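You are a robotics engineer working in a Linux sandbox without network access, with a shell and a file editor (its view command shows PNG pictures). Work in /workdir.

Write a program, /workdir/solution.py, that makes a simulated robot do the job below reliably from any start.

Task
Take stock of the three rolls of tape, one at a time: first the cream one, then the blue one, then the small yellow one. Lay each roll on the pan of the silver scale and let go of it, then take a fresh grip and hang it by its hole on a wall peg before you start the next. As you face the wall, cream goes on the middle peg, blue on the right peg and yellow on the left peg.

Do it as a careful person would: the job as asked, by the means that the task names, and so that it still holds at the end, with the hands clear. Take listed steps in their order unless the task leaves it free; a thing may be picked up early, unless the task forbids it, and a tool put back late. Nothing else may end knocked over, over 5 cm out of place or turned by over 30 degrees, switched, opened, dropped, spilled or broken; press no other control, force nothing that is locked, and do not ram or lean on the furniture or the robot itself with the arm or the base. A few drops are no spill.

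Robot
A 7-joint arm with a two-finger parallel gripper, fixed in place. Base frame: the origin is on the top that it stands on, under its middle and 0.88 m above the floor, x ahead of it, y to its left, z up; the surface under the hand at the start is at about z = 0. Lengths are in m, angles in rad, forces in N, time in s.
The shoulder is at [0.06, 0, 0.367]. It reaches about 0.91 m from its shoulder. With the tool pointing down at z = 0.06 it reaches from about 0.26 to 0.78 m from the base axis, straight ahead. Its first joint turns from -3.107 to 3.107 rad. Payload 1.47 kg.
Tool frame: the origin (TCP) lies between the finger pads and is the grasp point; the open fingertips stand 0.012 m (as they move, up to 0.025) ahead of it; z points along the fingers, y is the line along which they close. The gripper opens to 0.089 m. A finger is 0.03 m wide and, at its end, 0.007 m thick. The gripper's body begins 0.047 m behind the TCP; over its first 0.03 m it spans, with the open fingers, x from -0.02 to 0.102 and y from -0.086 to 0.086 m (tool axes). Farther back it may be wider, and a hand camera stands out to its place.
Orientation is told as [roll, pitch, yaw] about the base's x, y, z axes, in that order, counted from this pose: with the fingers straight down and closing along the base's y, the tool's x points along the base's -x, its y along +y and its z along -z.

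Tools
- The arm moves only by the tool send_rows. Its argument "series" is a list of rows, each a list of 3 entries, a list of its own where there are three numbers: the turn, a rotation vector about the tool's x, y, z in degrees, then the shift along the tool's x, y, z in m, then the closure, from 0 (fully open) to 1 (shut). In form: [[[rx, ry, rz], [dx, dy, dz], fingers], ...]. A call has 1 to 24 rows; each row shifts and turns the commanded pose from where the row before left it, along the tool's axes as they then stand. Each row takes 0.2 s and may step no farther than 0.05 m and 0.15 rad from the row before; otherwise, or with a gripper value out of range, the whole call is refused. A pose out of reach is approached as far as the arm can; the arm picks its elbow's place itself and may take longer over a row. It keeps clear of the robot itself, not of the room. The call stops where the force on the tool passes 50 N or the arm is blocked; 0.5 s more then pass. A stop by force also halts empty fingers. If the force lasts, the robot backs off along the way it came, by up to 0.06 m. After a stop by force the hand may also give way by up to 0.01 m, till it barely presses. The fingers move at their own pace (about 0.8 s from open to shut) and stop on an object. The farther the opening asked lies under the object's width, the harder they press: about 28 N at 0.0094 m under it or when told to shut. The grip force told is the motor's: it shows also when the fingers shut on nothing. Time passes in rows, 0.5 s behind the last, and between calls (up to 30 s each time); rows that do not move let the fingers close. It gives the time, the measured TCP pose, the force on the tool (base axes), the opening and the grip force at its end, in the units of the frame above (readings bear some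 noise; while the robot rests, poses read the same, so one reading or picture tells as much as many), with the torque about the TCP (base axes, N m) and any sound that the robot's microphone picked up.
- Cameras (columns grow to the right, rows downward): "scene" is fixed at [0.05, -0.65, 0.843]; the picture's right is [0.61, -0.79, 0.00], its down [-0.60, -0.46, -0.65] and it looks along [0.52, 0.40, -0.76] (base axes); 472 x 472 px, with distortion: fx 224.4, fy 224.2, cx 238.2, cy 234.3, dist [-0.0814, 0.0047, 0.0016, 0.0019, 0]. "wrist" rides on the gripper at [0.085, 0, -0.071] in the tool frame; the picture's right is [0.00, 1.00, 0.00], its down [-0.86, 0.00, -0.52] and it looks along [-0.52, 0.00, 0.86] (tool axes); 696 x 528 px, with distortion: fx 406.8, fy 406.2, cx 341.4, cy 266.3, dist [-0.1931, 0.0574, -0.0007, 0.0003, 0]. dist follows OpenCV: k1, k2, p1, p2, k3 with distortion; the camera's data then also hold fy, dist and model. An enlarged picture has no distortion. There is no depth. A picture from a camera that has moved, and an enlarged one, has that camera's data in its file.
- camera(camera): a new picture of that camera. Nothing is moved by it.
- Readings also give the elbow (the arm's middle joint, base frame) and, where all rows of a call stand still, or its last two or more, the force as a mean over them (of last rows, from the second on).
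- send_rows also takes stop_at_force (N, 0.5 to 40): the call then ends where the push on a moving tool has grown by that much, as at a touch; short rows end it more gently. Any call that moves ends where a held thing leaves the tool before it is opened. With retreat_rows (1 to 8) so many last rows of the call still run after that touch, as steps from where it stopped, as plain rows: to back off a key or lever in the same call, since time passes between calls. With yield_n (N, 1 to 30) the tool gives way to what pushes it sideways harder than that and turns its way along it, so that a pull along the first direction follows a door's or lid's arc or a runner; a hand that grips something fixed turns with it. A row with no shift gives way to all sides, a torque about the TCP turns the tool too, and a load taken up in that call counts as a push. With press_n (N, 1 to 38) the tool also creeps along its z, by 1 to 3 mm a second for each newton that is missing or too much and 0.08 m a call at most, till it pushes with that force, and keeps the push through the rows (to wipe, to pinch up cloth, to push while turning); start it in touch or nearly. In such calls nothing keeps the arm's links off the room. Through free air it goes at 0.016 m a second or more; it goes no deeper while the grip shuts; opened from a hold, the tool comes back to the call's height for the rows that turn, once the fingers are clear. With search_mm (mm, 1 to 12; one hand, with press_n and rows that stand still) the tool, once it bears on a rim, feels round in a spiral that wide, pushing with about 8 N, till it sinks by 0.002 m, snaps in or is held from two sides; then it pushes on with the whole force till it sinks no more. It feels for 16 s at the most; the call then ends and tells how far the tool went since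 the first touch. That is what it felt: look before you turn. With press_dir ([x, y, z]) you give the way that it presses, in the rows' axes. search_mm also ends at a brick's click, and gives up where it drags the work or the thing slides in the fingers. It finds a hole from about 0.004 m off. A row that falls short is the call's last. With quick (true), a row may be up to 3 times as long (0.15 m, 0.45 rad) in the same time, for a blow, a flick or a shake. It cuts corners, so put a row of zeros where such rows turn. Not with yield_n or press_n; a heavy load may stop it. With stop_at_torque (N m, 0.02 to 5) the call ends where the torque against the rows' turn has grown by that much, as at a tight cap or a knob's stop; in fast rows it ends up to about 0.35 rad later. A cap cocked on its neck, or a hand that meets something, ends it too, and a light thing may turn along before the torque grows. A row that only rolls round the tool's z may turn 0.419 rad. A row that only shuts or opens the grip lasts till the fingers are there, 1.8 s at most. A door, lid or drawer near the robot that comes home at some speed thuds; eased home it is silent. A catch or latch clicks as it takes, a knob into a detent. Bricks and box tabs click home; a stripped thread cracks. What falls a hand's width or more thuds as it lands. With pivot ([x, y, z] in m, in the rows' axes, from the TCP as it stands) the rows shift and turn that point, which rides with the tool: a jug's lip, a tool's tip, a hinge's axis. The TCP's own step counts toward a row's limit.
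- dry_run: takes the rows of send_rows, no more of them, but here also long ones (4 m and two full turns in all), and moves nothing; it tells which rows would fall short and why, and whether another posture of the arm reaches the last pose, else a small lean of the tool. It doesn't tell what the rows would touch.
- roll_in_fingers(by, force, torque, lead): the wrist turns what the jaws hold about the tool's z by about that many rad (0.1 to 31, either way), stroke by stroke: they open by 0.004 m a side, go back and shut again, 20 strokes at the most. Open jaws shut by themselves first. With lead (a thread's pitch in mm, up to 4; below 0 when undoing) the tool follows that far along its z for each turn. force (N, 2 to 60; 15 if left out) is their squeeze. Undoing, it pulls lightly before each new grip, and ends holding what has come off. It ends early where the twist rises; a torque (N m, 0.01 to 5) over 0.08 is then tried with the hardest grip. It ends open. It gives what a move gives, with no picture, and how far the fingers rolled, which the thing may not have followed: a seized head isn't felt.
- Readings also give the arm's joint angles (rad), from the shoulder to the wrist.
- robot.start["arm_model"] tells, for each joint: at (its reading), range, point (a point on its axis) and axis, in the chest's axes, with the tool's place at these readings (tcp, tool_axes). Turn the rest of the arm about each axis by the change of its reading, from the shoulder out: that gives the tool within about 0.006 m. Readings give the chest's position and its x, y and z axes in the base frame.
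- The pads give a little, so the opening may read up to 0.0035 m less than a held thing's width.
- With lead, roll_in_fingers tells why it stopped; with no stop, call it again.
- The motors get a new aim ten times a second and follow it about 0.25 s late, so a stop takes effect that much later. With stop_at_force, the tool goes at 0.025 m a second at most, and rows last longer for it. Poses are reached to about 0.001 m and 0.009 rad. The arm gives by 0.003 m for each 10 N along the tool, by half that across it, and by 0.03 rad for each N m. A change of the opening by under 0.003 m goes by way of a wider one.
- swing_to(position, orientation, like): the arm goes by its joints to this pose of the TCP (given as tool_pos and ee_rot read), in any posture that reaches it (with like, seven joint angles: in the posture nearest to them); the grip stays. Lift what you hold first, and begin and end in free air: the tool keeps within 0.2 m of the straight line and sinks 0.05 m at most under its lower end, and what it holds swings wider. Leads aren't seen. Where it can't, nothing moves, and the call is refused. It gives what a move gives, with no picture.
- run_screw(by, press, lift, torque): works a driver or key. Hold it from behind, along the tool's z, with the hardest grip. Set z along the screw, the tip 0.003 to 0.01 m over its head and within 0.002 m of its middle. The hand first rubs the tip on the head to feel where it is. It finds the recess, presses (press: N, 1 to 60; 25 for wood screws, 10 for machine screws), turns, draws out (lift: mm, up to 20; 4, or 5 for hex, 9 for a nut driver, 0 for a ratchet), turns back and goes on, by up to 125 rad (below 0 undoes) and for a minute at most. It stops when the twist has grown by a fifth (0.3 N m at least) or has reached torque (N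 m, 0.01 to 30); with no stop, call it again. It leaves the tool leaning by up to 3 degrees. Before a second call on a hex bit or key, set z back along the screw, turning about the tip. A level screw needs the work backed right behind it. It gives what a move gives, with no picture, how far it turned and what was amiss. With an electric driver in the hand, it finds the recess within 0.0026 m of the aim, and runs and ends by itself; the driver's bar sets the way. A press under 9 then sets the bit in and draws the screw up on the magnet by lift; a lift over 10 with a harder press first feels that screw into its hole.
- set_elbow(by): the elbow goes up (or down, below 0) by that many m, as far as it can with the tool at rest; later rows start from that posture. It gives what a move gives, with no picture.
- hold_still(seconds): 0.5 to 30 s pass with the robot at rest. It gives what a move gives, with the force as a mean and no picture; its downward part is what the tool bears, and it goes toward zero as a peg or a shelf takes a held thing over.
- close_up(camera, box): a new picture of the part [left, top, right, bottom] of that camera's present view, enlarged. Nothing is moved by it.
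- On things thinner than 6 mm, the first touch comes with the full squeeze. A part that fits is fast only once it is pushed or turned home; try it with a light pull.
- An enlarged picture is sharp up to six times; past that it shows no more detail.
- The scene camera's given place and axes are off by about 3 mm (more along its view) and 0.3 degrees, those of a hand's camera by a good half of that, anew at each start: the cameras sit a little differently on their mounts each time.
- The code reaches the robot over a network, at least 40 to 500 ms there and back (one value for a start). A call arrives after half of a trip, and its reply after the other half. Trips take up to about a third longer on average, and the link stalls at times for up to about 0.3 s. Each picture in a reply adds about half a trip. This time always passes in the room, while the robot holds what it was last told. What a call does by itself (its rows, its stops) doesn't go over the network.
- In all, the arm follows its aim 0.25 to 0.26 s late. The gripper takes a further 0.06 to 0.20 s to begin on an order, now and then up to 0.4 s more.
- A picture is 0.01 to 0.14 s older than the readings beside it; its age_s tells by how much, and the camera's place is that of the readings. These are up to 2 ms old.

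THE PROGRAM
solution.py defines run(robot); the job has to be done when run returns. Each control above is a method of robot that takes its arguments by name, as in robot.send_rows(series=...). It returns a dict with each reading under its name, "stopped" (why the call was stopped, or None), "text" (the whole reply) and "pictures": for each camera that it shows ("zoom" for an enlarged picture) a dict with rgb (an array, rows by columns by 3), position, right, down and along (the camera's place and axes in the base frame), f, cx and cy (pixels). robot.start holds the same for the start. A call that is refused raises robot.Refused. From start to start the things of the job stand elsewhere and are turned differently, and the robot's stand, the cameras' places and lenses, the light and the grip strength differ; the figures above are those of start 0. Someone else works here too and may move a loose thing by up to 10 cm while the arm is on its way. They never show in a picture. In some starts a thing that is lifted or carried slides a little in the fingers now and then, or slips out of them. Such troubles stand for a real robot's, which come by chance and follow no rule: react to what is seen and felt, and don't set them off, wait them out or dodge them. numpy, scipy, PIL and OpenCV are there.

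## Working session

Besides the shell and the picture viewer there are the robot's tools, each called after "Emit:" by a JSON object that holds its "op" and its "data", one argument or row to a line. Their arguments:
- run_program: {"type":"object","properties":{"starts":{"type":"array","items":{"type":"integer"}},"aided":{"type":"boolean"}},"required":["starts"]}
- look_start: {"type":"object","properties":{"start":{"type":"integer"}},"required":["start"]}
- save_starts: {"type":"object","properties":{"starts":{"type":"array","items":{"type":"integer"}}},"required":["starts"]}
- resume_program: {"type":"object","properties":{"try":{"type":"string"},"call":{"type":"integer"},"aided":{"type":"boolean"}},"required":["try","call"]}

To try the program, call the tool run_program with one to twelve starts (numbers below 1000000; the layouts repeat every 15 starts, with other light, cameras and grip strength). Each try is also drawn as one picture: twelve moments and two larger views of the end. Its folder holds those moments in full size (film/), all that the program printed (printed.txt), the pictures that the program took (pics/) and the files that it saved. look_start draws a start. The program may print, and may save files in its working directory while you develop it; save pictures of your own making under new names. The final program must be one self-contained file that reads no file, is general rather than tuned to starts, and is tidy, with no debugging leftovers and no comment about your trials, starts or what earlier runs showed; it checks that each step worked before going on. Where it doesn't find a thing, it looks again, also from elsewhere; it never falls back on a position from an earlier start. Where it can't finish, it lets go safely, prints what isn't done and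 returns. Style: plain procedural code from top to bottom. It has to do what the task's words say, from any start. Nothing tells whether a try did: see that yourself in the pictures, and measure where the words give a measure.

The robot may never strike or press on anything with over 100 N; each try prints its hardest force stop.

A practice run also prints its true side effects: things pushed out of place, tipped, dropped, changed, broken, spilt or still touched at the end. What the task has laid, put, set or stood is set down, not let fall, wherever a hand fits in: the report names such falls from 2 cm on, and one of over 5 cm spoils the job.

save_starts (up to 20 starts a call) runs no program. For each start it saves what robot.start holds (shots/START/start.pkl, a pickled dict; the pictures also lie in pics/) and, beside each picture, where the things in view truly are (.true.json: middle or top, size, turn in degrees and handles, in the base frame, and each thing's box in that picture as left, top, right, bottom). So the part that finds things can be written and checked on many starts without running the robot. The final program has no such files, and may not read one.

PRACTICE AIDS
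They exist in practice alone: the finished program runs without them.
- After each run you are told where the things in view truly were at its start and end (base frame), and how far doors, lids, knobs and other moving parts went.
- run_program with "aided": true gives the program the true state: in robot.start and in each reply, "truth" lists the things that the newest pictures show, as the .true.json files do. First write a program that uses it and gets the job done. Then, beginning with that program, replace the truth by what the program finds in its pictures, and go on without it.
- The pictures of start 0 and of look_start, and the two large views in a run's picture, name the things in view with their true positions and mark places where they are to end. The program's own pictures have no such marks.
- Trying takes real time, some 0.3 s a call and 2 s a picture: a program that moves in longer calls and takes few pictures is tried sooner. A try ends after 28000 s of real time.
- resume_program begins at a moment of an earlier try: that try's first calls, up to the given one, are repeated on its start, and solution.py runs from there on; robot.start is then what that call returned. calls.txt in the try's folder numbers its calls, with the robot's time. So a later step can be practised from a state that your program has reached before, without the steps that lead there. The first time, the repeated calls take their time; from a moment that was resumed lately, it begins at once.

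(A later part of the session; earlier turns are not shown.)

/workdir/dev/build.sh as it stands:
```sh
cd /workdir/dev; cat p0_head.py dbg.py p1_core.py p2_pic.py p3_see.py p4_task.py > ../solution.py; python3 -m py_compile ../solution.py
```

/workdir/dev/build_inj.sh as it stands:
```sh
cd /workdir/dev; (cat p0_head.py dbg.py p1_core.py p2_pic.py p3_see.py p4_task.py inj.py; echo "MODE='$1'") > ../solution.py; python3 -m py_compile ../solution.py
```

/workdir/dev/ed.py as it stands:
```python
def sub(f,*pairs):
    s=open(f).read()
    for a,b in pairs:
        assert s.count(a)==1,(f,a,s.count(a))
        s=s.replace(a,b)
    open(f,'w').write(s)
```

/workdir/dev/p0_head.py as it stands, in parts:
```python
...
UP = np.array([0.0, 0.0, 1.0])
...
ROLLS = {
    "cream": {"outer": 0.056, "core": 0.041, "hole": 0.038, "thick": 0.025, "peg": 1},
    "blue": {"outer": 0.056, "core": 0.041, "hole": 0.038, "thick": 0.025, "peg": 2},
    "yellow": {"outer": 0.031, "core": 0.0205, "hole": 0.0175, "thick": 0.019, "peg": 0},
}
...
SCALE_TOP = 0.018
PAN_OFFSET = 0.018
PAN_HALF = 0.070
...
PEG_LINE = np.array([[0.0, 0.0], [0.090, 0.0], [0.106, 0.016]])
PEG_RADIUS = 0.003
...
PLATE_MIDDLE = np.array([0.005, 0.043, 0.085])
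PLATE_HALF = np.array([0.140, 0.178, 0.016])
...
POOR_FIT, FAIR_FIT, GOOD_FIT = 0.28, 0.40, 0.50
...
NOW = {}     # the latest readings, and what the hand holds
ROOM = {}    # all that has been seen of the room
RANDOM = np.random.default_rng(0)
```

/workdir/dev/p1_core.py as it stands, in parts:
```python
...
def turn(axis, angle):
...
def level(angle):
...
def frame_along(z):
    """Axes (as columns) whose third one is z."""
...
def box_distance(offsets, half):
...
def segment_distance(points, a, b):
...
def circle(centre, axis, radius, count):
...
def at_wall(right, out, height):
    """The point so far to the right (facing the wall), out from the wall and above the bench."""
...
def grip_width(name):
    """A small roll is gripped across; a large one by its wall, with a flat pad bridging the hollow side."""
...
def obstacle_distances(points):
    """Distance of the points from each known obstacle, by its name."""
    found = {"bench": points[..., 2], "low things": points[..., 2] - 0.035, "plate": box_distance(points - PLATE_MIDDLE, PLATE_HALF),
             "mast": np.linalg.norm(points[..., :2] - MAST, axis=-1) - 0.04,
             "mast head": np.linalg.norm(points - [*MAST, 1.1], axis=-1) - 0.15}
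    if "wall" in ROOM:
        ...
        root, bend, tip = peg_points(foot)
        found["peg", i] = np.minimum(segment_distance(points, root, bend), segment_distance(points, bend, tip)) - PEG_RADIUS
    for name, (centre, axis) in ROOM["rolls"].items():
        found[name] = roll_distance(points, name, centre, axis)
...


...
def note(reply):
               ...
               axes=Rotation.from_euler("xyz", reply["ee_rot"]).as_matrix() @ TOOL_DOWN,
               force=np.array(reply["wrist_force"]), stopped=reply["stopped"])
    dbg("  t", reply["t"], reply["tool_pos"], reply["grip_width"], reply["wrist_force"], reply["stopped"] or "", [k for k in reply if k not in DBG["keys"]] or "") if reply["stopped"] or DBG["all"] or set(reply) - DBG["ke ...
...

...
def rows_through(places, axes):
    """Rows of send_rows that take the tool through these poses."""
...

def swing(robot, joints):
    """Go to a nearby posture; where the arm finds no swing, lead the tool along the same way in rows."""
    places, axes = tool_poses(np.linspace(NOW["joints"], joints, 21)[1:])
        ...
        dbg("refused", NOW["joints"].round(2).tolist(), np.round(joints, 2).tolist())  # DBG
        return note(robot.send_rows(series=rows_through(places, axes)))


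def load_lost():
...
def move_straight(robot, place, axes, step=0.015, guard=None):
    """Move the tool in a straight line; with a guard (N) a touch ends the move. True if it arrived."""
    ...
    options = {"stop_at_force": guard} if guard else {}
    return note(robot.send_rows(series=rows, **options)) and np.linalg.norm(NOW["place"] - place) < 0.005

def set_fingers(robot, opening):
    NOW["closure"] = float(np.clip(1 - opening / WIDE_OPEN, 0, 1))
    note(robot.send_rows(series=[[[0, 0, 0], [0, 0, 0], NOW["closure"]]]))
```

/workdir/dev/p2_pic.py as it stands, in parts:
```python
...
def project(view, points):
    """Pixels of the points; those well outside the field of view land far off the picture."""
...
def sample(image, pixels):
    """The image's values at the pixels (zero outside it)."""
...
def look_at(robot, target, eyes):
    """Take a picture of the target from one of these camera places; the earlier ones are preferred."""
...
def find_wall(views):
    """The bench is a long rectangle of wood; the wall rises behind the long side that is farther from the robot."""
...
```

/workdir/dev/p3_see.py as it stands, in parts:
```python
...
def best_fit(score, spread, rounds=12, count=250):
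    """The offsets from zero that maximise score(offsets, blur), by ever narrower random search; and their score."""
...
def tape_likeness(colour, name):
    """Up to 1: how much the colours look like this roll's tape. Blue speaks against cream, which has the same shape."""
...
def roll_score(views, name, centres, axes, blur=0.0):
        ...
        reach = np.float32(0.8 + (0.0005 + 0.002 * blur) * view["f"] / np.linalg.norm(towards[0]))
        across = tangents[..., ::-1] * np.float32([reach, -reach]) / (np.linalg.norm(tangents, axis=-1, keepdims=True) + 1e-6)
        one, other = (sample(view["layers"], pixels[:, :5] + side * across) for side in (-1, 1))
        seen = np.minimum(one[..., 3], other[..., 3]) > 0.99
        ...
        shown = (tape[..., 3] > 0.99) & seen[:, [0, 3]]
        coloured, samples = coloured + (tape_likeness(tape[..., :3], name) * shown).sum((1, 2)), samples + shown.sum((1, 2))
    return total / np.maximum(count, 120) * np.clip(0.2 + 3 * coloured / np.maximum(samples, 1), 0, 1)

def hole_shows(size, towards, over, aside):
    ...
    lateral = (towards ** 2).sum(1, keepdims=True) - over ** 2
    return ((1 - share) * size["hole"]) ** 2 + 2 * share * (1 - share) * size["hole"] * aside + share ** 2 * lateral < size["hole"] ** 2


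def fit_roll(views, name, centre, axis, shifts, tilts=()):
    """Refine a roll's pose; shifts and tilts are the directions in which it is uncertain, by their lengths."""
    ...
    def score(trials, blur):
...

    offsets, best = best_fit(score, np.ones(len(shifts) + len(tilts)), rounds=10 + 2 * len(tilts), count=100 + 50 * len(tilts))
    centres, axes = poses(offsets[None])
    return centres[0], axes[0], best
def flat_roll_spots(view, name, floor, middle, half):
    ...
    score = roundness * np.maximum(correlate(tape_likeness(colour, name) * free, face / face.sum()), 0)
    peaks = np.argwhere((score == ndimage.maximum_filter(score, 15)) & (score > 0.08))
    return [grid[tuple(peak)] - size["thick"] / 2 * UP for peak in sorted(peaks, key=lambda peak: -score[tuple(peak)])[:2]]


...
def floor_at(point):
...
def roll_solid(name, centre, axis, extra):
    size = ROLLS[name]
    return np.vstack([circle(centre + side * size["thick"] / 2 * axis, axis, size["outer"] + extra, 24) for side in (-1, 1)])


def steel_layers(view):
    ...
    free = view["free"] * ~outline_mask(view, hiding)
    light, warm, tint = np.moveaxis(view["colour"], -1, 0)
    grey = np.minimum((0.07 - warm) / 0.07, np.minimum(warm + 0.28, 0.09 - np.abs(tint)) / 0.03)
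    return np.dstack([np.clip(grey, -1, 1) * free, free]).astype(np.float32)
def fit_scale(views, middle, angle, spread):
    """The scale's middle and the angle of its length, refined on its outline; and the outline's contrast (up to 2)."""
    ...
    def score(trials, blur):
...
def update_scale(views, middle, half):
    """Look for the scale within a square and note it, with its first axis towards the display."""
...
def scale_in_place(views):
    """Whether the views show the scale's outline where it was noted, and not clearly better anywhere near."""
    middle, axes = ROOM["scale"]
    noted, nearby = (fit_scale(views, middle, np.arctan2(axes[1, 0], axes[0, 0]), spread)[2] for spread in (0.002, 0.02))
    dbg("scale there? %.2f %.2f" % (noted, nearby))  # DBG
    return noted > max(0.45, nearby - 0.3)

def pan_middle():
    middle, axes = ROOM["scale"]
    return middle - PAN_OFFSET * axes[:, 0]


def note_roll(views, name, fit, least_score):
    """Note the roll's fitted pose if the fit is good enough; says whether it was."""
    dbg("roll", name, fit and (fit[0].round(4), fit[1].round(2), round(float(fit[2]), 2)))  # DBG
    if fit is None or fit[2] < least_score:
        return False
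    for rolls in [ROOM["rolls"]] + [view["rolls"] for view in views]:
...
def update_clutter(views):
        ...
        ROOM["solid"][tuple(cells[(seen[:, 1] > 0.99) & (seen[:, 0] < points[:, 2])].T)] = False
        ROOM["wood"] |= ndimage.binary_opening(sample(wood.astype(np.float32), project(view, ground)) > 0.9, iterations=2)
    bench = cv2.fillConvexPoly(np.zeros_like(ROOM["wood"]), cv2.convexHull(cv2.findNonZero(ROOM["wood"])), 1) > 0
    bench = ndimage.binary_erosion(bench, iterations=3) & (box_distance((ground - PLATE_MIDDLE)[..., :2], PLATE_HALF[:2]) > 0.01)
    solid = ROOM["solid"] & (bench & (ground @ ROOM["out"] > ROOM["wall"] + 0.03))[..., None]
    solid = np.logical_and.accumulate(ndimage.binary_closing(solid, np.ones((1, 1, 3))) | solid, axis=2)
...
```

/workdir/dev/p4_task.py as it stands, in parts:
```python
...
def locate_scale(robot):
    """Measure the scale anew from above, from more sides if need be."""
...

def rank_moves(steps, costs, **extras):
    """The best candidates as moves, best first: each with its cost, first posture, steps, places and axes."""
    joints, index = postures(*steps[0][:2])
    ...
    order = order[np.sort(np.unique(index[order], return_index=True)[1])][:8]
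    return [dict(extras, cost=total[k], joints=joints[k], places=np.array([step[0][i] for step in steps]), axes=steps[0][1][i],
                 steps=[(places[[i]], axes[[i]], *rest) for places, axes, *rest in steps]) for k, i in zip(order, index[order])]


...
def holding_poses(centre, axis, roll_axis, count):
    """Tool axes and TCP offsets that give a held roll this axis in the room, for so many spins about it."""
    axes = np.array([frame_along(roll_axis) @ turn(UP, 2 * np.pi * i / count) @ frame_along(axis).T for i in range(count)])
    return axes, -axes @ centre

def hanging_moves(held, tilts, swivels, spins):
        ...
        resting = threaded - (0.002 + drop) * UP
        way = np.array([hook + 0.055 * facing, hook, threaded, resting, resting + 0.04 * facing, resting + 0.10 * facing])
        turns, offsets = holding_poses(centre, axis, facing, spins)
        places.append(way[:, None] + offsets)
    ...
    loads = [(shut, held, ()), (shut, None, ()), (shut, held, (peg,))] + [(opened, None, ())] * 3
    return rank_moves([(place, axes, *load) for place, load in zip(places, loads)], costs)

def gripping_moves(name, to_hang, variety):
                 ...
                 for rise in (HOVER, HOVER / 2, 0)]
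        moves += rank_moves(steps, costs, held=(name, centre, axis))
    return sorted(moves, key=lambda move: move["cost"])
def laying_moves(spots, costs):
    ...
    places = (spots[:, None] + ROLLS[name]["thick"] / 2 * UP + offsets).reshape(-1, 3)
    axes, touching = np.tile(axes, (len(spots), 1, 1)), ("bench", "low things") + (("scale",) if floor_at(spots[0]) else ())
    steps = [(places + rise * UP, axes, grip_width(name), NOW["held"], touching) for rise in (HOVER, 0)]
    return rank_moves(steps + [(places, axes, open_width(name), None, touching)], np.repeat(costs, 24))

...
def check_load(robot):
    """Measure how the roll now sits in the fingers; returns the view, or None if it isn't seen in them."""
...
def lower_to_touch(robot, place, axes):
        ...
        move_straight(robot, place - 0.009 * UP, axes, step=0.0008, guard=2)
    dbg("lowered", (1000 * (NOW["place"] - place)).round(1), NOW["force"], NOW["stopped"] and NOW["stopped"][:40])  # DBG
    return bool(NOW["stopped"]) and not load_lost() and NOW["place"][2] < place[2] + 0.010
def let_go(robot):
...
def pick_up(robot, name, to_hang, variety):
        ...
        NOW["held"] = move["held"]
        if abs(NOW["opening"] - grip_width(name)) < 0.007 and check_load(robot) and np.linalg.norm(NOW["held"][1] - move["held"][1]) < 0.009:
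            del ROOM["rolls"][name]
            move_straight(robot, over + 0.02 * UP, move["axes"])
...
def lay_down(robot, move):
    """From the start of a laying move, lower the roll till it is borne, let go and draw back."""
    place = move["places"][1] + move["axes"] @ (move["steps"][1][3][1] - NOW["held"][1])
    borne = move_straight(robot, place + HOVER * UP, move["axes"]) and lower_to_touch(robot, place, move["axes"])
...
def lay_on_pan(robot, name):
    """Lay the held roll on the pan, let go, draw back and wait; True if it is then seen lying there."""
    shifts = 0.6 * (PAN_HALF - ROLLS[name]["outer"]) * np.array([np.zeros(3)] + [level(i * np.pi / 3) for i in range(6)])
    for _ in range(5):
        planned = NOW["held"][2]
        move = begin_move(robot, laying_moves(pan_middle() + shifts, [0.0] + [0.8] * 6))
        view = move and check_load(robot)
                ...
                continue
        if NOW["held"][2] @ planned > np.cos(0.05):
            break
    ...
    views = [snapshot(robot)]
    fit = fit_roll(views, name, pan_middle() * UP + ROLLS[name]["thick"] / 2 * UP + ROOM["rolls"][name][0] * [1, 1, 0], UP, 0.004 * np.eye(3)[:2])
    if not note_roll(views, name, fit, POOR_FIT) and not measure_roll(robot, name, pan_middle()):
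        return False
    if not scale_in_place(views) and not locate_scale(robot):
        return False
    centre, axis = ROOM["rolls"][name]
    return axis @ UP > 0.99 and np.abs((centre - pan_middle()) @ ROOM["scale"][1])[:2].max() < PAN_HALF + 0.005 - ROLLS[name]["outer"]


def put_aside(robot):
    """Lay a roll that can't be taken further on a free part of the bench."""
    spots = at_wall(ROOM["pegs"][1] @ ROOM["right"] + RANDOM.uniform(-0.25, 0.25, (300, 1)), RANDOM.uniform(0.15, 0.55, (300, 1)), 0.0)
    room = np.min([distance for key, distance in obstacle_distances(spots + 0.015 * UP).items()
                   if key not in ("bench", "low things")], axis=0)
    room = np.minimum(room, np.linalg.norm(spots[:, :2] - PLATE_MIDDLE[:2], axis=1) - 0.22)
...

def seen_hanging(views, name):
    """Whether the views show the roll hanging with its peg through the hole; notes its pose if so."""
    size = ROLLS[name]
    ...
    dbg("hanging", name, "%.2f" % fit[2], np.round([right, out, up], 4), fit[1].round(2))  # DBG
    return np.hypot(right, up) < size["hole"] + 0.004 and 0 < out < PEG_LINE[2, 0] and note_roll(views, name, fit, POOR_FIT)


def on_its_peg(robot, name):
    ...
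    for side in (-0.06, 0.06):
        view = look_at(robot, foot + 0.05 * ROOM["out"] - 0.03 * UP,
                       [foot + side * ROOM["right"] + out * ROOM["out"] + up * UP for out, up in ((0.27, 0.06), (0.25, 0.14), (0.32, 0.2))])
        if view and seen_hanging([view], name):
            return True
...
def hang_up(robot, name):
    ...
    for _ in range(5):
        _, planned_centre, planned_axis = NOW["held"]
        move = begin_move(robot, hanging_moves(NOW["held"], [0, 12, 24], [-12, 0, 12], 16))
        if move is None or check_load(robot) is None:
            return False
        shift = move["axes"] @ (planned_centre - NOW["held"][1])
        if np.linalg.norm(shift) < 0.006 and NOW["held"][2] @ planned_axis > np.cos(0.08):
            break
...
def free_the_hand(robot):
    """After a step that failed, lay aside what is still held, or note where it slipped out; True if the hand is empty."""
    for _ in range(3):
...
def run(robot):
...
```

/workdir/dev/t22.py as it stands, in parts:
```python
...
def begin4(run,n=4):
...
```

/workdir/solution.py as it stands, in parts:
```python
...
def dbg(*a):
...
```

```bash
cd /workdir/dev; grep -B4 -A8 'roll cream.*0\.08)' ../runs/015_start104/log.txt | cut -c1-160; cat > t24.py <<'E'
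from t22 import *
def job(run):
    views=begin4(run);log=[]
    find_wall.__globals__['dbg']=lambda *a:log.append(a)
    a=find_wall(views);b=update_scale(views,np.zeros(3),0.8)
    return run[8:],a,b,log[-1][1:4]
if __name__=='__main__':
    runs=[r for p in sys.argv[1:] for r in sorted(glob.glob('../runs/%s_*'%p))]
    for r in Pool(2).map(job,runs): print(*r)
E
python3 t24.py 015; python3 v1.py 015_start103:17,18,19 015_start110:15,16,17; grep -n -B7 'lowered' ../runs/015_start110/log.txt | cut -c1-150 | head -12
```

```text
  t 76.7 [0.4743, -0.0239, 0.1695] 0.0453 [0.8, -0.2, -0.6]  
  t 78.6 [0.4985, -0.0802, 0.0987] 0.0453 [0.1, 0.7, -0.3]  
move 0 of 96 cost 0.37 [-0.4, 0.37, 0.2, 2.33, -0.17, 0.45, 2.56] room 0.039
 pic 13
roll cream (array([ 0.4765, -0.0415,  0.0125]), array([0., 0., 1.]), 0.08)
== cream 
  t 81.0 [0.5134, 0.0043, 0.2285] 0.0453 [0.1, -1.3, -0.2]  
 pic 14
  t 83.3 [0.4384, 0.0039, 0.2286] 0.0453 [0.2, -0.2, -0.3]  
 pic 15
scale there? 1.73 1.75
flat 0.61 leaning 0.62 [ 0.0001  0.0003 -0.0017] [-0.01 -0.    1.  ]
roll cream (array([0.5016, 0.0081, 0.0125]), array([0., 0., 1.]), 0.61)
015_start100 True True (array([ 0.4691, -0.2463,  0.018 ]), np.float64(135.4), np.float64(1.78))
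015_start101 True True (array([ 0.2283, -0.1929,  0.018 ]), np.float64(0.5), np.float64(1.54))
015_start102 True True (array([ 0.2783, -0.2125,  0.018 ]), np.float64(-0.2), np.float64(1.78))
015_start103 True True (array([0.2788, 0.0284, 0.018 ]), np.float64(0.2), np.float64(1.07))
015_start104 True True (array([ 0.2789, -0.0442,  0.018 ]), np.float64(-0.2), np.float64(1.29))
015_start105 True True (array([ 0.1586, -0.4613,  0.018 ]), np.float64(90.2), np.float64(1.78))
015_start106 True True (array([0.4689, 0.1586, 0.018 ]), np.float64(-0.4), np.float64(1.65))
015_start107 True True (array([ 0.2295, -0.2126,  0.018 ]), np.float64(-1.0), np.float64(1.62))
015_start108 True True (array([ 0.2772, -0.0872,  0.018 ]), np.float64(-0.4), np.float64(1.35))
015_start109 True True (array([0.261 , 0.0346, 0.018 ]), np.float64(44.8), np.float64(1.71))
015_start110 True True (array([0.5566, 0.1585, 0.018 ]), np.float64(-0.0), np.float64(1.64))
015_start111 True True (array([ 0.2094, -0.1608,  0.018 ]), np.float64(-0.2), np.float64(1.6))
72-scale [0.5582 0.1594 0.018 ] 0.5 1.63 [None, np.float32(0.0020264764)]
73-  t 74.1 [0.568, 0.1417, 0.2358] 0.0189 [-0.1, 0.5, -1.5]  
74-  t 75.4 [0.495, 0.1466, 0.1174] 0.0189 [-0.4, -0.5, -1.1]  
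75-move 0 of 1 cost 0.31 [0.46, 0.34, -0.13, 2.3, 0.11, 0.5, -1.59] room 0.054
76-  t 76.3 [0.4954, 0.1479, 0.1153] 0.0189 [-0.4, -0.3, -1.3]  
77-  t 79.5 [0.4963, 0.1465, 0.0542] 0.0189 [0.5, -0.8, -0.5]  
78-  t 81.1 [0.4958, 0.1465, 0.05] 0.0189 [-0.1, -0.3, -0.4] stopped in row 5: the force on the tool changed by as much as was asked; the commanded po
79:lowered [-0.1 -0.5  4.4] [-0.1 -0.3 -0.4] stopped in row 5: the force on the tool 
--
105-load cream 0.68 1 shift [0.2 2.3 0.9] axis [-0.254 -0.007 -0.967] [-0.272 -0.006 -0.962] 0.0208
106-hang cream axis [-0.23 -0.97  0.01] tool x [-0.81  0.45  0.37] z [ 0.45  0.89 -0.11]
107-  t 107.9 [0.4125, 0.4132, 0.4056] 0.0208 [-0.3, -0.4, -1.7]  
```

View /tmp/a.png

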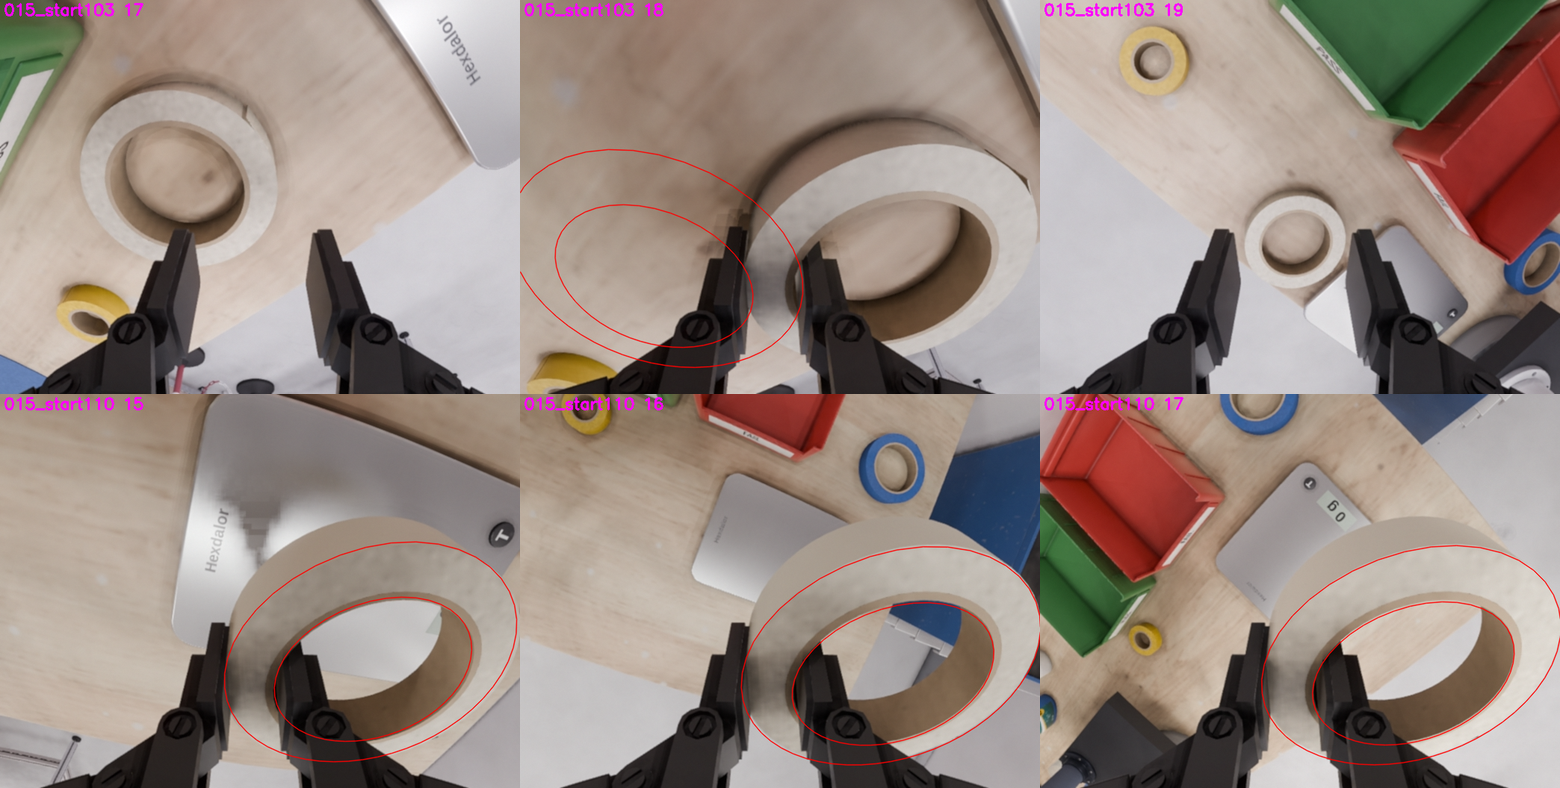

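```bash
cd /workdir/dev; cat > t25.py <<'E'
import glob,re,sys,numpy as np
np.set_printoptions(precision=3,suppress=True)
num=lambda s:np.array([float(x) for x in re.findall(r'-?\d+\.?\d*(?:e-?\d+)?',s)])
for d in [r for p in sys.argv[1:] for r in sorted(glob.glob('../runs/%s_*'%p))]:
    L=open(d+'/log.txt').read().split('\n')
    for i,l in enumerate(L):
        if l.startswith('SLIPPED'):
            name=l.split()[1];at=num(l)
            g=[x for x in L[:i] if x.startswith('grip ')][-1];gi=max(k for k in range(i) if L[k]==g);g=num(g)
            ph=[x for x in L[:i] if x.startswith('==')][-1]
            hand=num([x for x in L[:i] if x.startswith('  t ')][-1])[1:4]
            nx=[x for x in L[i:] if x.startswith('roll '+name+' (') and num(x)[-1]>0.4]
            ncalls=sum(x.startswith('  t ') for x in L[gi:i])-3
            side=(hand-at)[:2]
            if nx:
                e=num(nx[0])[:3];dv=(e-at)[:2];u=side/max(np.linalg.norm(side),1e-6)
                print(d[8:],ph[3:],'call',ncalls,'z %.2f'%at[2],'lean %.2f'%g[6],'moved %.3f'%np.linalg.norm(dv),'toward grip %.3f'%(dv@u),'end z',e[2],num(nx[0])[3:6])
            else: print(d[8:],ph[3:],'call',ncalls,'z %.2f'%at[2],'lean %.2f'%g[6],'LOST')
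E
python3 t25.py 007 009 011 012 015
```

```text
Traceback (most recent call last):
  File "/workdir/dev/t25.py", line 5, in <module>
    L=open(d+'/log.txt').read().split('\n')
      ~~~~^^^^^^^^^^^^^^
FileNotFoundError: [Errno 2] No such file or directory: '../runs/007_start0/log.txt'
```

```bash
cd /workdir/dev; python3 t25.py 009 011 012 013 014 015
```

```text
011_start16 blue weighed call 1 z 0.12 lean -0.50 moved 0.011 toward grip 0.007 end z 0.0305 [0. 0. 1.]
012_start22 blue weighed call 1 z 0.12 lean -0.50 moved 0.013 toward grip 0.006 end z 0.0305 [0. 0. 1.]
012_start22 yellow  call 2 z 0.10 lean 0.00 moved 0.022 toward grip -0.005 end z 0.0095 [0. 0. 1.]
012_start23 cream  call 3 z 0.10 lean 0.00 moved 0.007 toward grip -0.003 end z 0.0125 [0. 0. 1.]
012_start23 blue weighed call 1 z 0.12 lean -0.50 moved 0.025 toward grip 0.016 end z 0.0305 [0. 0. 1.]
012_start27 blue  call 1 z 0.10 lean 0.00 moved 0.002 toward grip -0.001 end z 0.0125 [0. 0. 1.]
012_start27 yellow  call 1 z 0.10 lean 0.00 moved 0.003 toward grip 0.002 end z 0.0095 [0. 0. 1.]
012_start28 blue  call 1 z 0.09 lean -0.50 moved 0.004 toward grip 0.003 end z 0.0125 [0. 0. 1.]
013_start32 blue  call 1 z 0.09 lean 0.00 moved 0.001 toward grip 0.000 end z 0.0125 [0. 0. 1.]
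014_start36 blue  call 4 z 0.21 lean 0.00 moved 0.168 toward grip 0.002 end z 0.0125 [0. 0. 1.]
014_start38 yellow weighed call 4 z 0.46 lean -0.26 moved 0.138 toward grip 0.089 end z 0.0095 [0. 0. 1.]
015_start101 blue weighed call 2 z 0.30 lean -0.50 moved 0.194 toward grip -0.113 end z 0.0125 [0. 0. 1.]
015_start101 blue weighed call 1 z 0.10 lean 0.50 moved 0.010 toward grip 0.007 end z 0.0125 [0. 0. 1.]
015_start103 cream  call 1 z 0.10 lean 0.00 moved 0.005 toward grip 0.003 end z 0.0125 [0. 0. 1.]
015_start103 blue  call 1 z 0.10 lean -0.50 moved 0.005 toward grip 0.002 end z 0.0125 [0. 0. 1.]
015_start103 blue weighed call 1 z 0.12 lean -0.50 LOST
015_start110 yellow  call 1 z 0.10 lean -0.26 moved 0.007 toward grip -0.006 end z 0.0095 [0. 0. 1.]
```

```bash
cd /workdir/dev; python3 - <<'E'
from ed import sub
sub('p1_core.py',
('''    found = {"bench": points[..., 2], "low things": points[..., 2] - 0.035, "plate": box_distance(points - PLATE_MIDDLE, PLATE_HALF),
''','''    found = {"bench": points[..., 2], "low things": points[..., 2] - 0.035,
             "plate": box_distance(points - PLATE_MIDDLE, PLATE_HALF),
'''),
('''        found["peg", i] = np.minimum(segment_distance(points, root, bend), segment_distance(points, bend, tip)) - PEG_RADIUS
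''','''        rod, hook = segment_distance(points, root, bend), segment_distance(points, bend, tip)
        found["peg", i] = np.minimum(rod, hook) - PEG_RADIUS
'''),
('''def swing(robot, joints):
''','''def send(robot, rows, **options):
    """Send the rows; True if they ran to their end."""
    try:
        return note(robot.send_rows(series=rows, **options))
    except robot.Refused:
        dbg("ROWS REFUSED")  # DBG
        NOW["stopped"] = None
        return False


def swing(robot, joints):
'''),
('''        return note(robot.send_rows(series=rows_through(places, axes)))
''','''        return send(robot, rows_through(places, axes))
'''),
('''    return note(robot.send_rows(series=rows, **options)) and np.linalg.norm''','''    return send(robot, rows, **options) and np.linalg.norm'''),
('''    note(robot.send_rows(series=[[[0, 0, 0], [0, 0, 0], NOW["closure"]]]))''','''    send(robot, [[[0, 0, 0], [0, 0, 0], NOW["closure"]]])'''),
('''               force=np.array(reply["wrist_force"]), stopped=reply["stopped"])''','''               stopped=reply["stopped"])'''),
)
sub('p4_task.py',
('''NOW["force"], NOW["stopped"] and''','''NOW["stopped"] and'''),
('''            put_aside(robot)
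    if load_lost():
''','''            put_aside(robot)
    if NOW["held"] and not load_lost():
        set_straight_down(robot)
    if load_lost():
'''),
('''def seen_hanging(views, name):
''','''def set_straight_down(robot):
    """The last resort: lower the held roll where it is until something bears it, let go and draw back."""
    place, axes = NOW["place"], NOW["axes"]
    move_straight(robot, place * [1, 1, 0], axes, guard=3)
    if NOW["stopped"] and not load_lost():
        let_go(robot)
    move_straight(robot, place, axes, guard=10)


def seen_hanging(views, name):
'''))
E
cat > final.sh <<'E'
cd /workdir/dev; cat p0_head.py p1_core.py p2_pic.py p3_see.py p4_task.py | grep -v '# DBG' > ${1:-../solution.py}; python3 lint.py ${1:-../solution.py}
E
cat > lint.py <<'E'
import ast,sys,re,builtins,symtable
src=open(sys.argv[1]).read();tree=ast.parse(src)
for i,l in enumerate(src.split('\n'),1):
    if len(l)>120: print('long',i,len(l),l.strip()[:70])
    if re.search('dbg|DBG|pickle|open\\(|truth',l): print('debug',i,l)
loads=[n.id for n in ast.walk(tree) if isinstance(n,ast.Name) and isinstance(n.ctx,ast.Load)]
top=set()
for n in tree.body:
    if isinstance(n,ast.FunctionDef): top.add(n.name)
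    elif isinstance(n,ast.Assign): top|={x.id for t in n.targets for x in ast.walk(t) if isinstance(x,ast.Name) and isinstance(x.ctx,ast.Store)}
    elif isinstance(n,(ast.Import,ast.ImportFrom)): top|={a.asname or a.name for a in n.names}
print('unused top:',[t for t in top if t not in loads and t!='run'])
for f in tree.body:
    if isinstance(f,ast.FunctionDef):
        st={n.id for n in ast.walk(f) if isinstance(n,ast.Name) and isinstance(n.ctx,ast.Store)}|{a.arg for n in ast.walk(f) if isinstance(n,ast.arguments) for a in n.args+([n.kwarg] if n.kwarg else [])}|{n.name for n in ast.walk(f) if isinstance(n,ast.FunctionDef) and n is not f}
        ld={n.id for n in ast.walk(f) if isinstance(n,ast.Name) and isinstance(n.ctx,ast.Load)}
        if st-ld-{'_'}: print('unused in',f.name,st-ld-{'_'})
        if ld-st-top-set(dir(builtins)): print('undefined in',f.name,ld-st-top-set(dir(builtins)))
        if st&top: print('shadows in',f.name,st&top)
print(len(src.split('\n')),'lines')
E
sh final.sh /tmp/final.py
```

```text
long 712 126 across = tangents[..., ::-1] * np.float32([reach, -reach]) / (np.linal
long 723 124 coloured, samples = coloured + (tape_likeness(tape[..., :3], name) * s
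long 731 136 return ((1 - share) * size["hole"]) ** 2 + 2 * share * (1 - share) * s
long 745 127 offsets, best = best_fit(score, np.ones(len(shifts) + len(tilts)), rou
long 767 123 return [grid[tuple(peak)] - size["thick"] / 2 * UP for peak in sorted(
long 792 125 return np.vstack([circle(centre + side * size["thick"] / 2 * axis, axi
long 877 121 noted, nearby = (fit_scale(views, middle, np.arctan2(axes[1, 0], axes[
long 918 122 ROOM["wood"] |= ndimage.binary_opening(sample(wood.astype(np.float32),
long 920 129 bench = ndimage.binary_erosion(bench, iterations=3) & (box_distance((g
long 1072 127 return [dict(extras, cost=total[k], joints=joints[k], places=np.array(
long 1073 128 steps=[(places[[i]], axes[[i]], *rest) for places, axes, *rest in step
long 1095 123 axes = np.array([frame_along(roll_axis) @ turn(UP, 2 * np.pi * i / cou
long 1110 122 way = np.array([hook + 0.055 * facing, hook, threaded, resting, restin
long 1145 124 axes, touching = np.tile(axes, (len(spots), 1, 1)), ("bench", "low thi
long 1218 141 if abs(NOW["opening"] - grip_width(name)) < 0.007 and check_load(robot
long 1240 121 shifts = 0.6 * (PAN_HALF - ROLLS[name]["outer"]) * np.array([np.zeros(
long 1261 146 fit = fit_roll(views, name, pan_middle() * UP + ROLLS[name]["thick"] /
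long 1267 134 return axis @ UP > 0.99 and np.abs((centre - pan_middle()) @ ROOM["sca
long 1272 135 spots = at_wall(ROOM["pegs"][1] @ ROOM["right"] + RANDOM.uniform(-0.25
long 1302 124 return np.hypot(right, up) < size["hole"] + 0.004 and 0 < out < PEG_LI
long 1310 140 [foot + side * ROOM["right"] + out * ROOM["out"] + up * UP for out, up
long 1348 122 """After a step that failed, lay aside what is still held, or note whe
unused top: []
unused in steel_layers {'light'}
unused in update_clutter {'light'}
1396 lines
```

```bash
cd /workdir/dev; python3 - <<'E'
from ed import sub
sub('p3_see.py',
('''        across = tangents[..., ::-1] * np.float32([reach, -reach]) / (np.linalg.norm(tangents, axis=-1, keepdims=True) + 1e-6)
''','''        tangents /= np.linalg.norm(tangents, axis=-1, keepdims=True) + 1e-6
        across = tangents[..., ::-1] * np.float32([reach, -reach])
'''),
('''        coloured, samples = coloured + (tape_likeness(tape[..., :3], name) * shown).sum((1, 2)), samples + shown.sum((1, 2))
''','''        coloured = coloured + (tape_likeness(tape[..., :3], name) * shown).sum((1, 2))
        samples = samples + shown.sum((1, 2))
'''),
('''    return ((1 - share) * size["hole"]) ** 2 + 2 * share * (1 - share) * size["hole"] * aside + share ** 2 * lateral < size["hole"] ** 2
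''','''    rest = (1 - share) * size["hole"]
    return rest ** 2 + 2 * share * rest * aside + share ** 2 * lateral < size["hole"] ** 2
'''),
('''    offsets, best = best_fit(score, np.ones(len(shifts) + len(tilts)), rounds=10 + 2 * len(tilts), count=100 + 50 * len(tilts))
''','''    offsets, best = best_fit(score, np.ones(len(shifts) + len(tilts)),
                             rounds=10 + 2 * len(tilts), count=100 + 50 * len(tilts))
'''),
('''    peaks = np.argwhere((score == ndimage.maximum_filter(score, 15)) & (score > 0.08))
    return [grid[tuple(peak)] - size["thick"] / 2 * UP for peak in sorted(peaks, key=lambda peak: -score[tuple(peak)])[:2]]
''','''    peaks = (score == ndimage.maximum_filter(score, 15)) & (score > 0.08)
    return grid[peaks][np.argsort(-score[peaks])[:2]] - size["thick"] / 2 * UP
'''),
('''    return np.vstack([circle(centre + side * size["thick"] / 2 * axis, axis, size["outer"] + extra, 24) for side in (-1, 1)])
''','''    rim = circle(centre, axis, size["outer"] + extra, 24)
    return np.vstack([rim + side * size["thick"] / 2 * axis for side in (-1, 1)])
'''),
('''    light, warm, tint = np.moveaxis(view["colour"], -1, 0)
    grey =''','''    _, warm, tint = np.moveaxis(view["colour"], -1, 0)
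    grey ='''),
('''        light, warm, tint = np.moveaxis(view["colour"], -1, 0)
        wood =''','''        _, warm, tint = np.moveaxis(view["colour"], -1, 0)
        wood ='''),
('''    noted, nearby = (fit_scale(views, middle, np.arctan2(axes[1, 0], axes[0, 0]), spread)[2] for spread in (0.002, 0.02))
''','''    angle = np.arctan2(axes[1, 0], axes[0, 0])
    noted, nearby = (fit_scale(views, middle, angle, spread)[2] for spread in (0.002, 0.02))
'''),
('''        ROOM["wood"] |= ndimage.binary_opening(sample(wood.astype(np.float32), project(view, ground)) > 0.9, iterations=2)
''','''        bare = sample(wood.astype(np.float32), project(view, ground)) > 0.9
        ROOM["wood"] |= ndimage.binary_opening(bare, iterations=2)
'''),
('''    bench = ndimage.binary_erosion(bench, iterations=3) & (box_distance((ground - PLATE_MIDDLE)[..., :2], PLATE_HALF[:2]) > 0.01)
''','''    off_plate = box_distance((ground - PLATE_MIDDLE)[..., :2], PLATE_HALF[:2]) > 0.01
    bench = ndimage.binary_erosion(bench, iterations=3) & off_plate
'''),
('''def pan_middle():
    middle, axes = ROOM["scale"]
    return middle - PAN_OFFSET * axes[:, 0]
''','''def pan_middle():
    middle, axes = ROOM["scale"]
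    return middle - PAN_OFFSET * axes[:, 0]


def lies_on_pan(name):
    centre, axis = ROOM["rolls"][name]
    off_middle = np.abs((centre - pan_middle()) @ ROOM["scale"][1])[:2].max()
    return axis @ UP > 0.99 and off_middle < PAN_HALF + 0.005 - ROLLS[name]["outer"]
'''))
sub('p4_task.py',
('''    return [dict(extras, cost=total[k], joints=joints[k], places=np.array([step[0][i] for step in steps]), axes=steps[0][1][i],
                 steps=[(places[[i]], axes[[i]], *rest) for places, axes, *rest in steps]) for k, i in zip(order, index[order])]
''','''    return [{"cost": total[k], "joints": joints[k], "held": held,
             "places": np.array([step[0][i] for step in steps]), "axes": steps[0][1][i],
             "steps": [(places[[i]], axes[[i]], *rest) for places, axes, *rest in steps]}
            for k, i in zip(order, index[order])]
'''),
('def rank_moves(steps, costs, **extras):','def rank_moves(steps, costs, held):'),
('''each with its cost, first posture, steps, places and axes."""''','''each with its cost, first posture, load, places and steps."""'''),
('''    axes = np.array([frame_along(roll_axis) @ turn(UP, 2 * np.pi * i / count) @ frame_along(axis).T for i in range(count)])
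''','''    spins = np.array([turn(UP, 2 * np.pi * i / count) for i in range(count)])
    axes = frame_along(roll_axis) @ spins @ frame_along(axis).T
'''),
('''        way = np.array([hook + 0.055 * facing, hook, threaded, resting, resting + 0.04 * facing, resting + 0.10 * facing])
''','''        way = np.array([hook + 0.055 * facing, hook, threaded] + [resting + out * facing for out in (0, 0.04, 0.10)])
'''),
('''zip(places, loads)], costs)''','''zip(places, loads)], costs, held)'''),
('''rank_moves(steps, costs, held=(name, centre, axis))''','''rank_moves(steps, costs, (name, centre, axis))'''),
('''    axes, touching = np.tile(axes, (len(spots), 1, 1)), ("bench", "low things") + (("scale",) if floor_at(spots[0]) else ())
''','''    axes = np.tile(axes, (len(spots), 1, 1))
    touching = ("bench", "low things") + (("scale",) if floor_at(spots[0]) else ())
'''),
('''np.repeat(costs, 24))''','''np.repeat(costs, 24), NOW["held"])'''),
('''move["steps"][1][3][1] - NOW["held"][1]''','''move["held"][1] - NOW["held"][1]'''),
('''        if abs(NOW["opening"] - grip_width(name)) < 0.007 and check_load(robot) and np.linalg.norm(NOW["held"][1] - move["held"][1]) < 0.009:
''','''        gripped = abs(NOW["opening"] - grip_width(name)) < 0.007 and check_load(robot)
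        if gripped and np.linalg.norm(NOW["held"][1] - move["held"][1]) < 0.009:
'''),
('''    shifts = 0.6 * (PAN_HALF - ROLLS[name]["outer"]) * np.array([np.zeros(3)] + [level(i * np.pi / 3) for i in range(6)])
    for _ in range(5):
        planned = NOW["held"][2]
''','''    shifts = np.vstack([np.zeros(3), circle(np.zeros(3), UP, 0.6 * (PAN_HALF - ROLLS[name]["outer"]), 6)])
    for _ in range(5):
'''),
('''        if NOW["held"][2] @ planned > np.cos(0.05):''','''        if NOW["held"][2] @ move["held"][2] > np.cos(0.05):'''),
('''    fit = fit_roll(views, name, pan_middle() * UP + ROLLS[name]["thick"] / 2 * UP + ROOM["rolls"][name][0] * [1, 1, 0], UP, 0.004 * np.eye(3)[:2])
''','''    centre = np.r_[ROOM["rolls"][name][0][:2], SCALE_TOP + ROLLS[name]["thick"] / 2]
    fit = fit_roll(views, name, centre, UP, 0.004 * np.eye(3)[:2])
'''),
('''    if not scale_in_place(views) and not locate_scale(robot):
        return False
    centre, axis = ROOM["rolls"][name]
    return axis @ UP > 0.99 and np.abs((centre - pan_middle()) @ ROOM["scale"][1])[:2].max() < PAN_HALF + 0.005 - ROLLS[name]["outer"]
''','''    return (scale_in_place(views) or locate_scale(robot)) and lies_on_pan(name)
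'''),
('''    spots = at_wall(ROOM["pegs"][1] @ ROOM["right"] + RANDOM.uniform(-0.25, 0.25, (300, 1)), RANDOM.uniform(0.15, 0.55, (300, 1)), 0.0)
''','''    rights = ROOM["pegs"][1] @ ROOM["right"] + RANDOM.uniform(-0.25, 0.25, (300, 1))
    spots = at_wall(rights, RANDOM.uniform(0.15, 0.55, (300, 1)), 0.0)
'''),
('''    return np.hypot(right, up) < size["hole"] + 0.004 and 0 < out < PEG_LINE[2, 0] and note_roll(views, name, fit, POOR_FIT)
''','''    threaded = np.hypot(right, up) < size["hole"] + 0.004 and 0 < out < PEG_LINE[2, 0]
    return threaded and note_roll(views, name, fit, POOR_FIT)
'''),
('''        view = look_at(robot, foot + 0.05 * ROOM["out"] - 0.03 * UP,
                       [foot + side * ROOM["right"] + out * ROOM["out"] + up * UP for out, up in ((0.27, 0.06), (0.25, 0.14), (0.32, 0.2))])
''','''        eyes = [foot + side * ROOM["right"] + out * ROOM["out"] + up * UP
                for out, up in ((0.27, 0.06), (0.25, 0.14), (0.32, 0.2))]
        view = look_at(robot, foot + 0.05 * ROOM["out"] - 0.03 * UP, eyes)
'''),
('''        _, planned_centre, planned_axis = NOW["held"]
''',''),
('''(planned_centre - NOW["held"][1])''','''(move["held"][1] - NOW["held"][1])'''),
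('''NOW["held"][2] @ planned_axis''','''NOW["held"][2] @ move["held"][2]'''),
('''"""After a step that failed, lay aside what is still held, or note where it slipped out; True if the hand is empty."""''','''"""After a step that failed, lay aside what is still held or note where it slipped out; True once that is done."""'''),
)
E
sh final.sh /tmp/final.py; sh build.sh
```

```text
unused top: []
1414 lines
```

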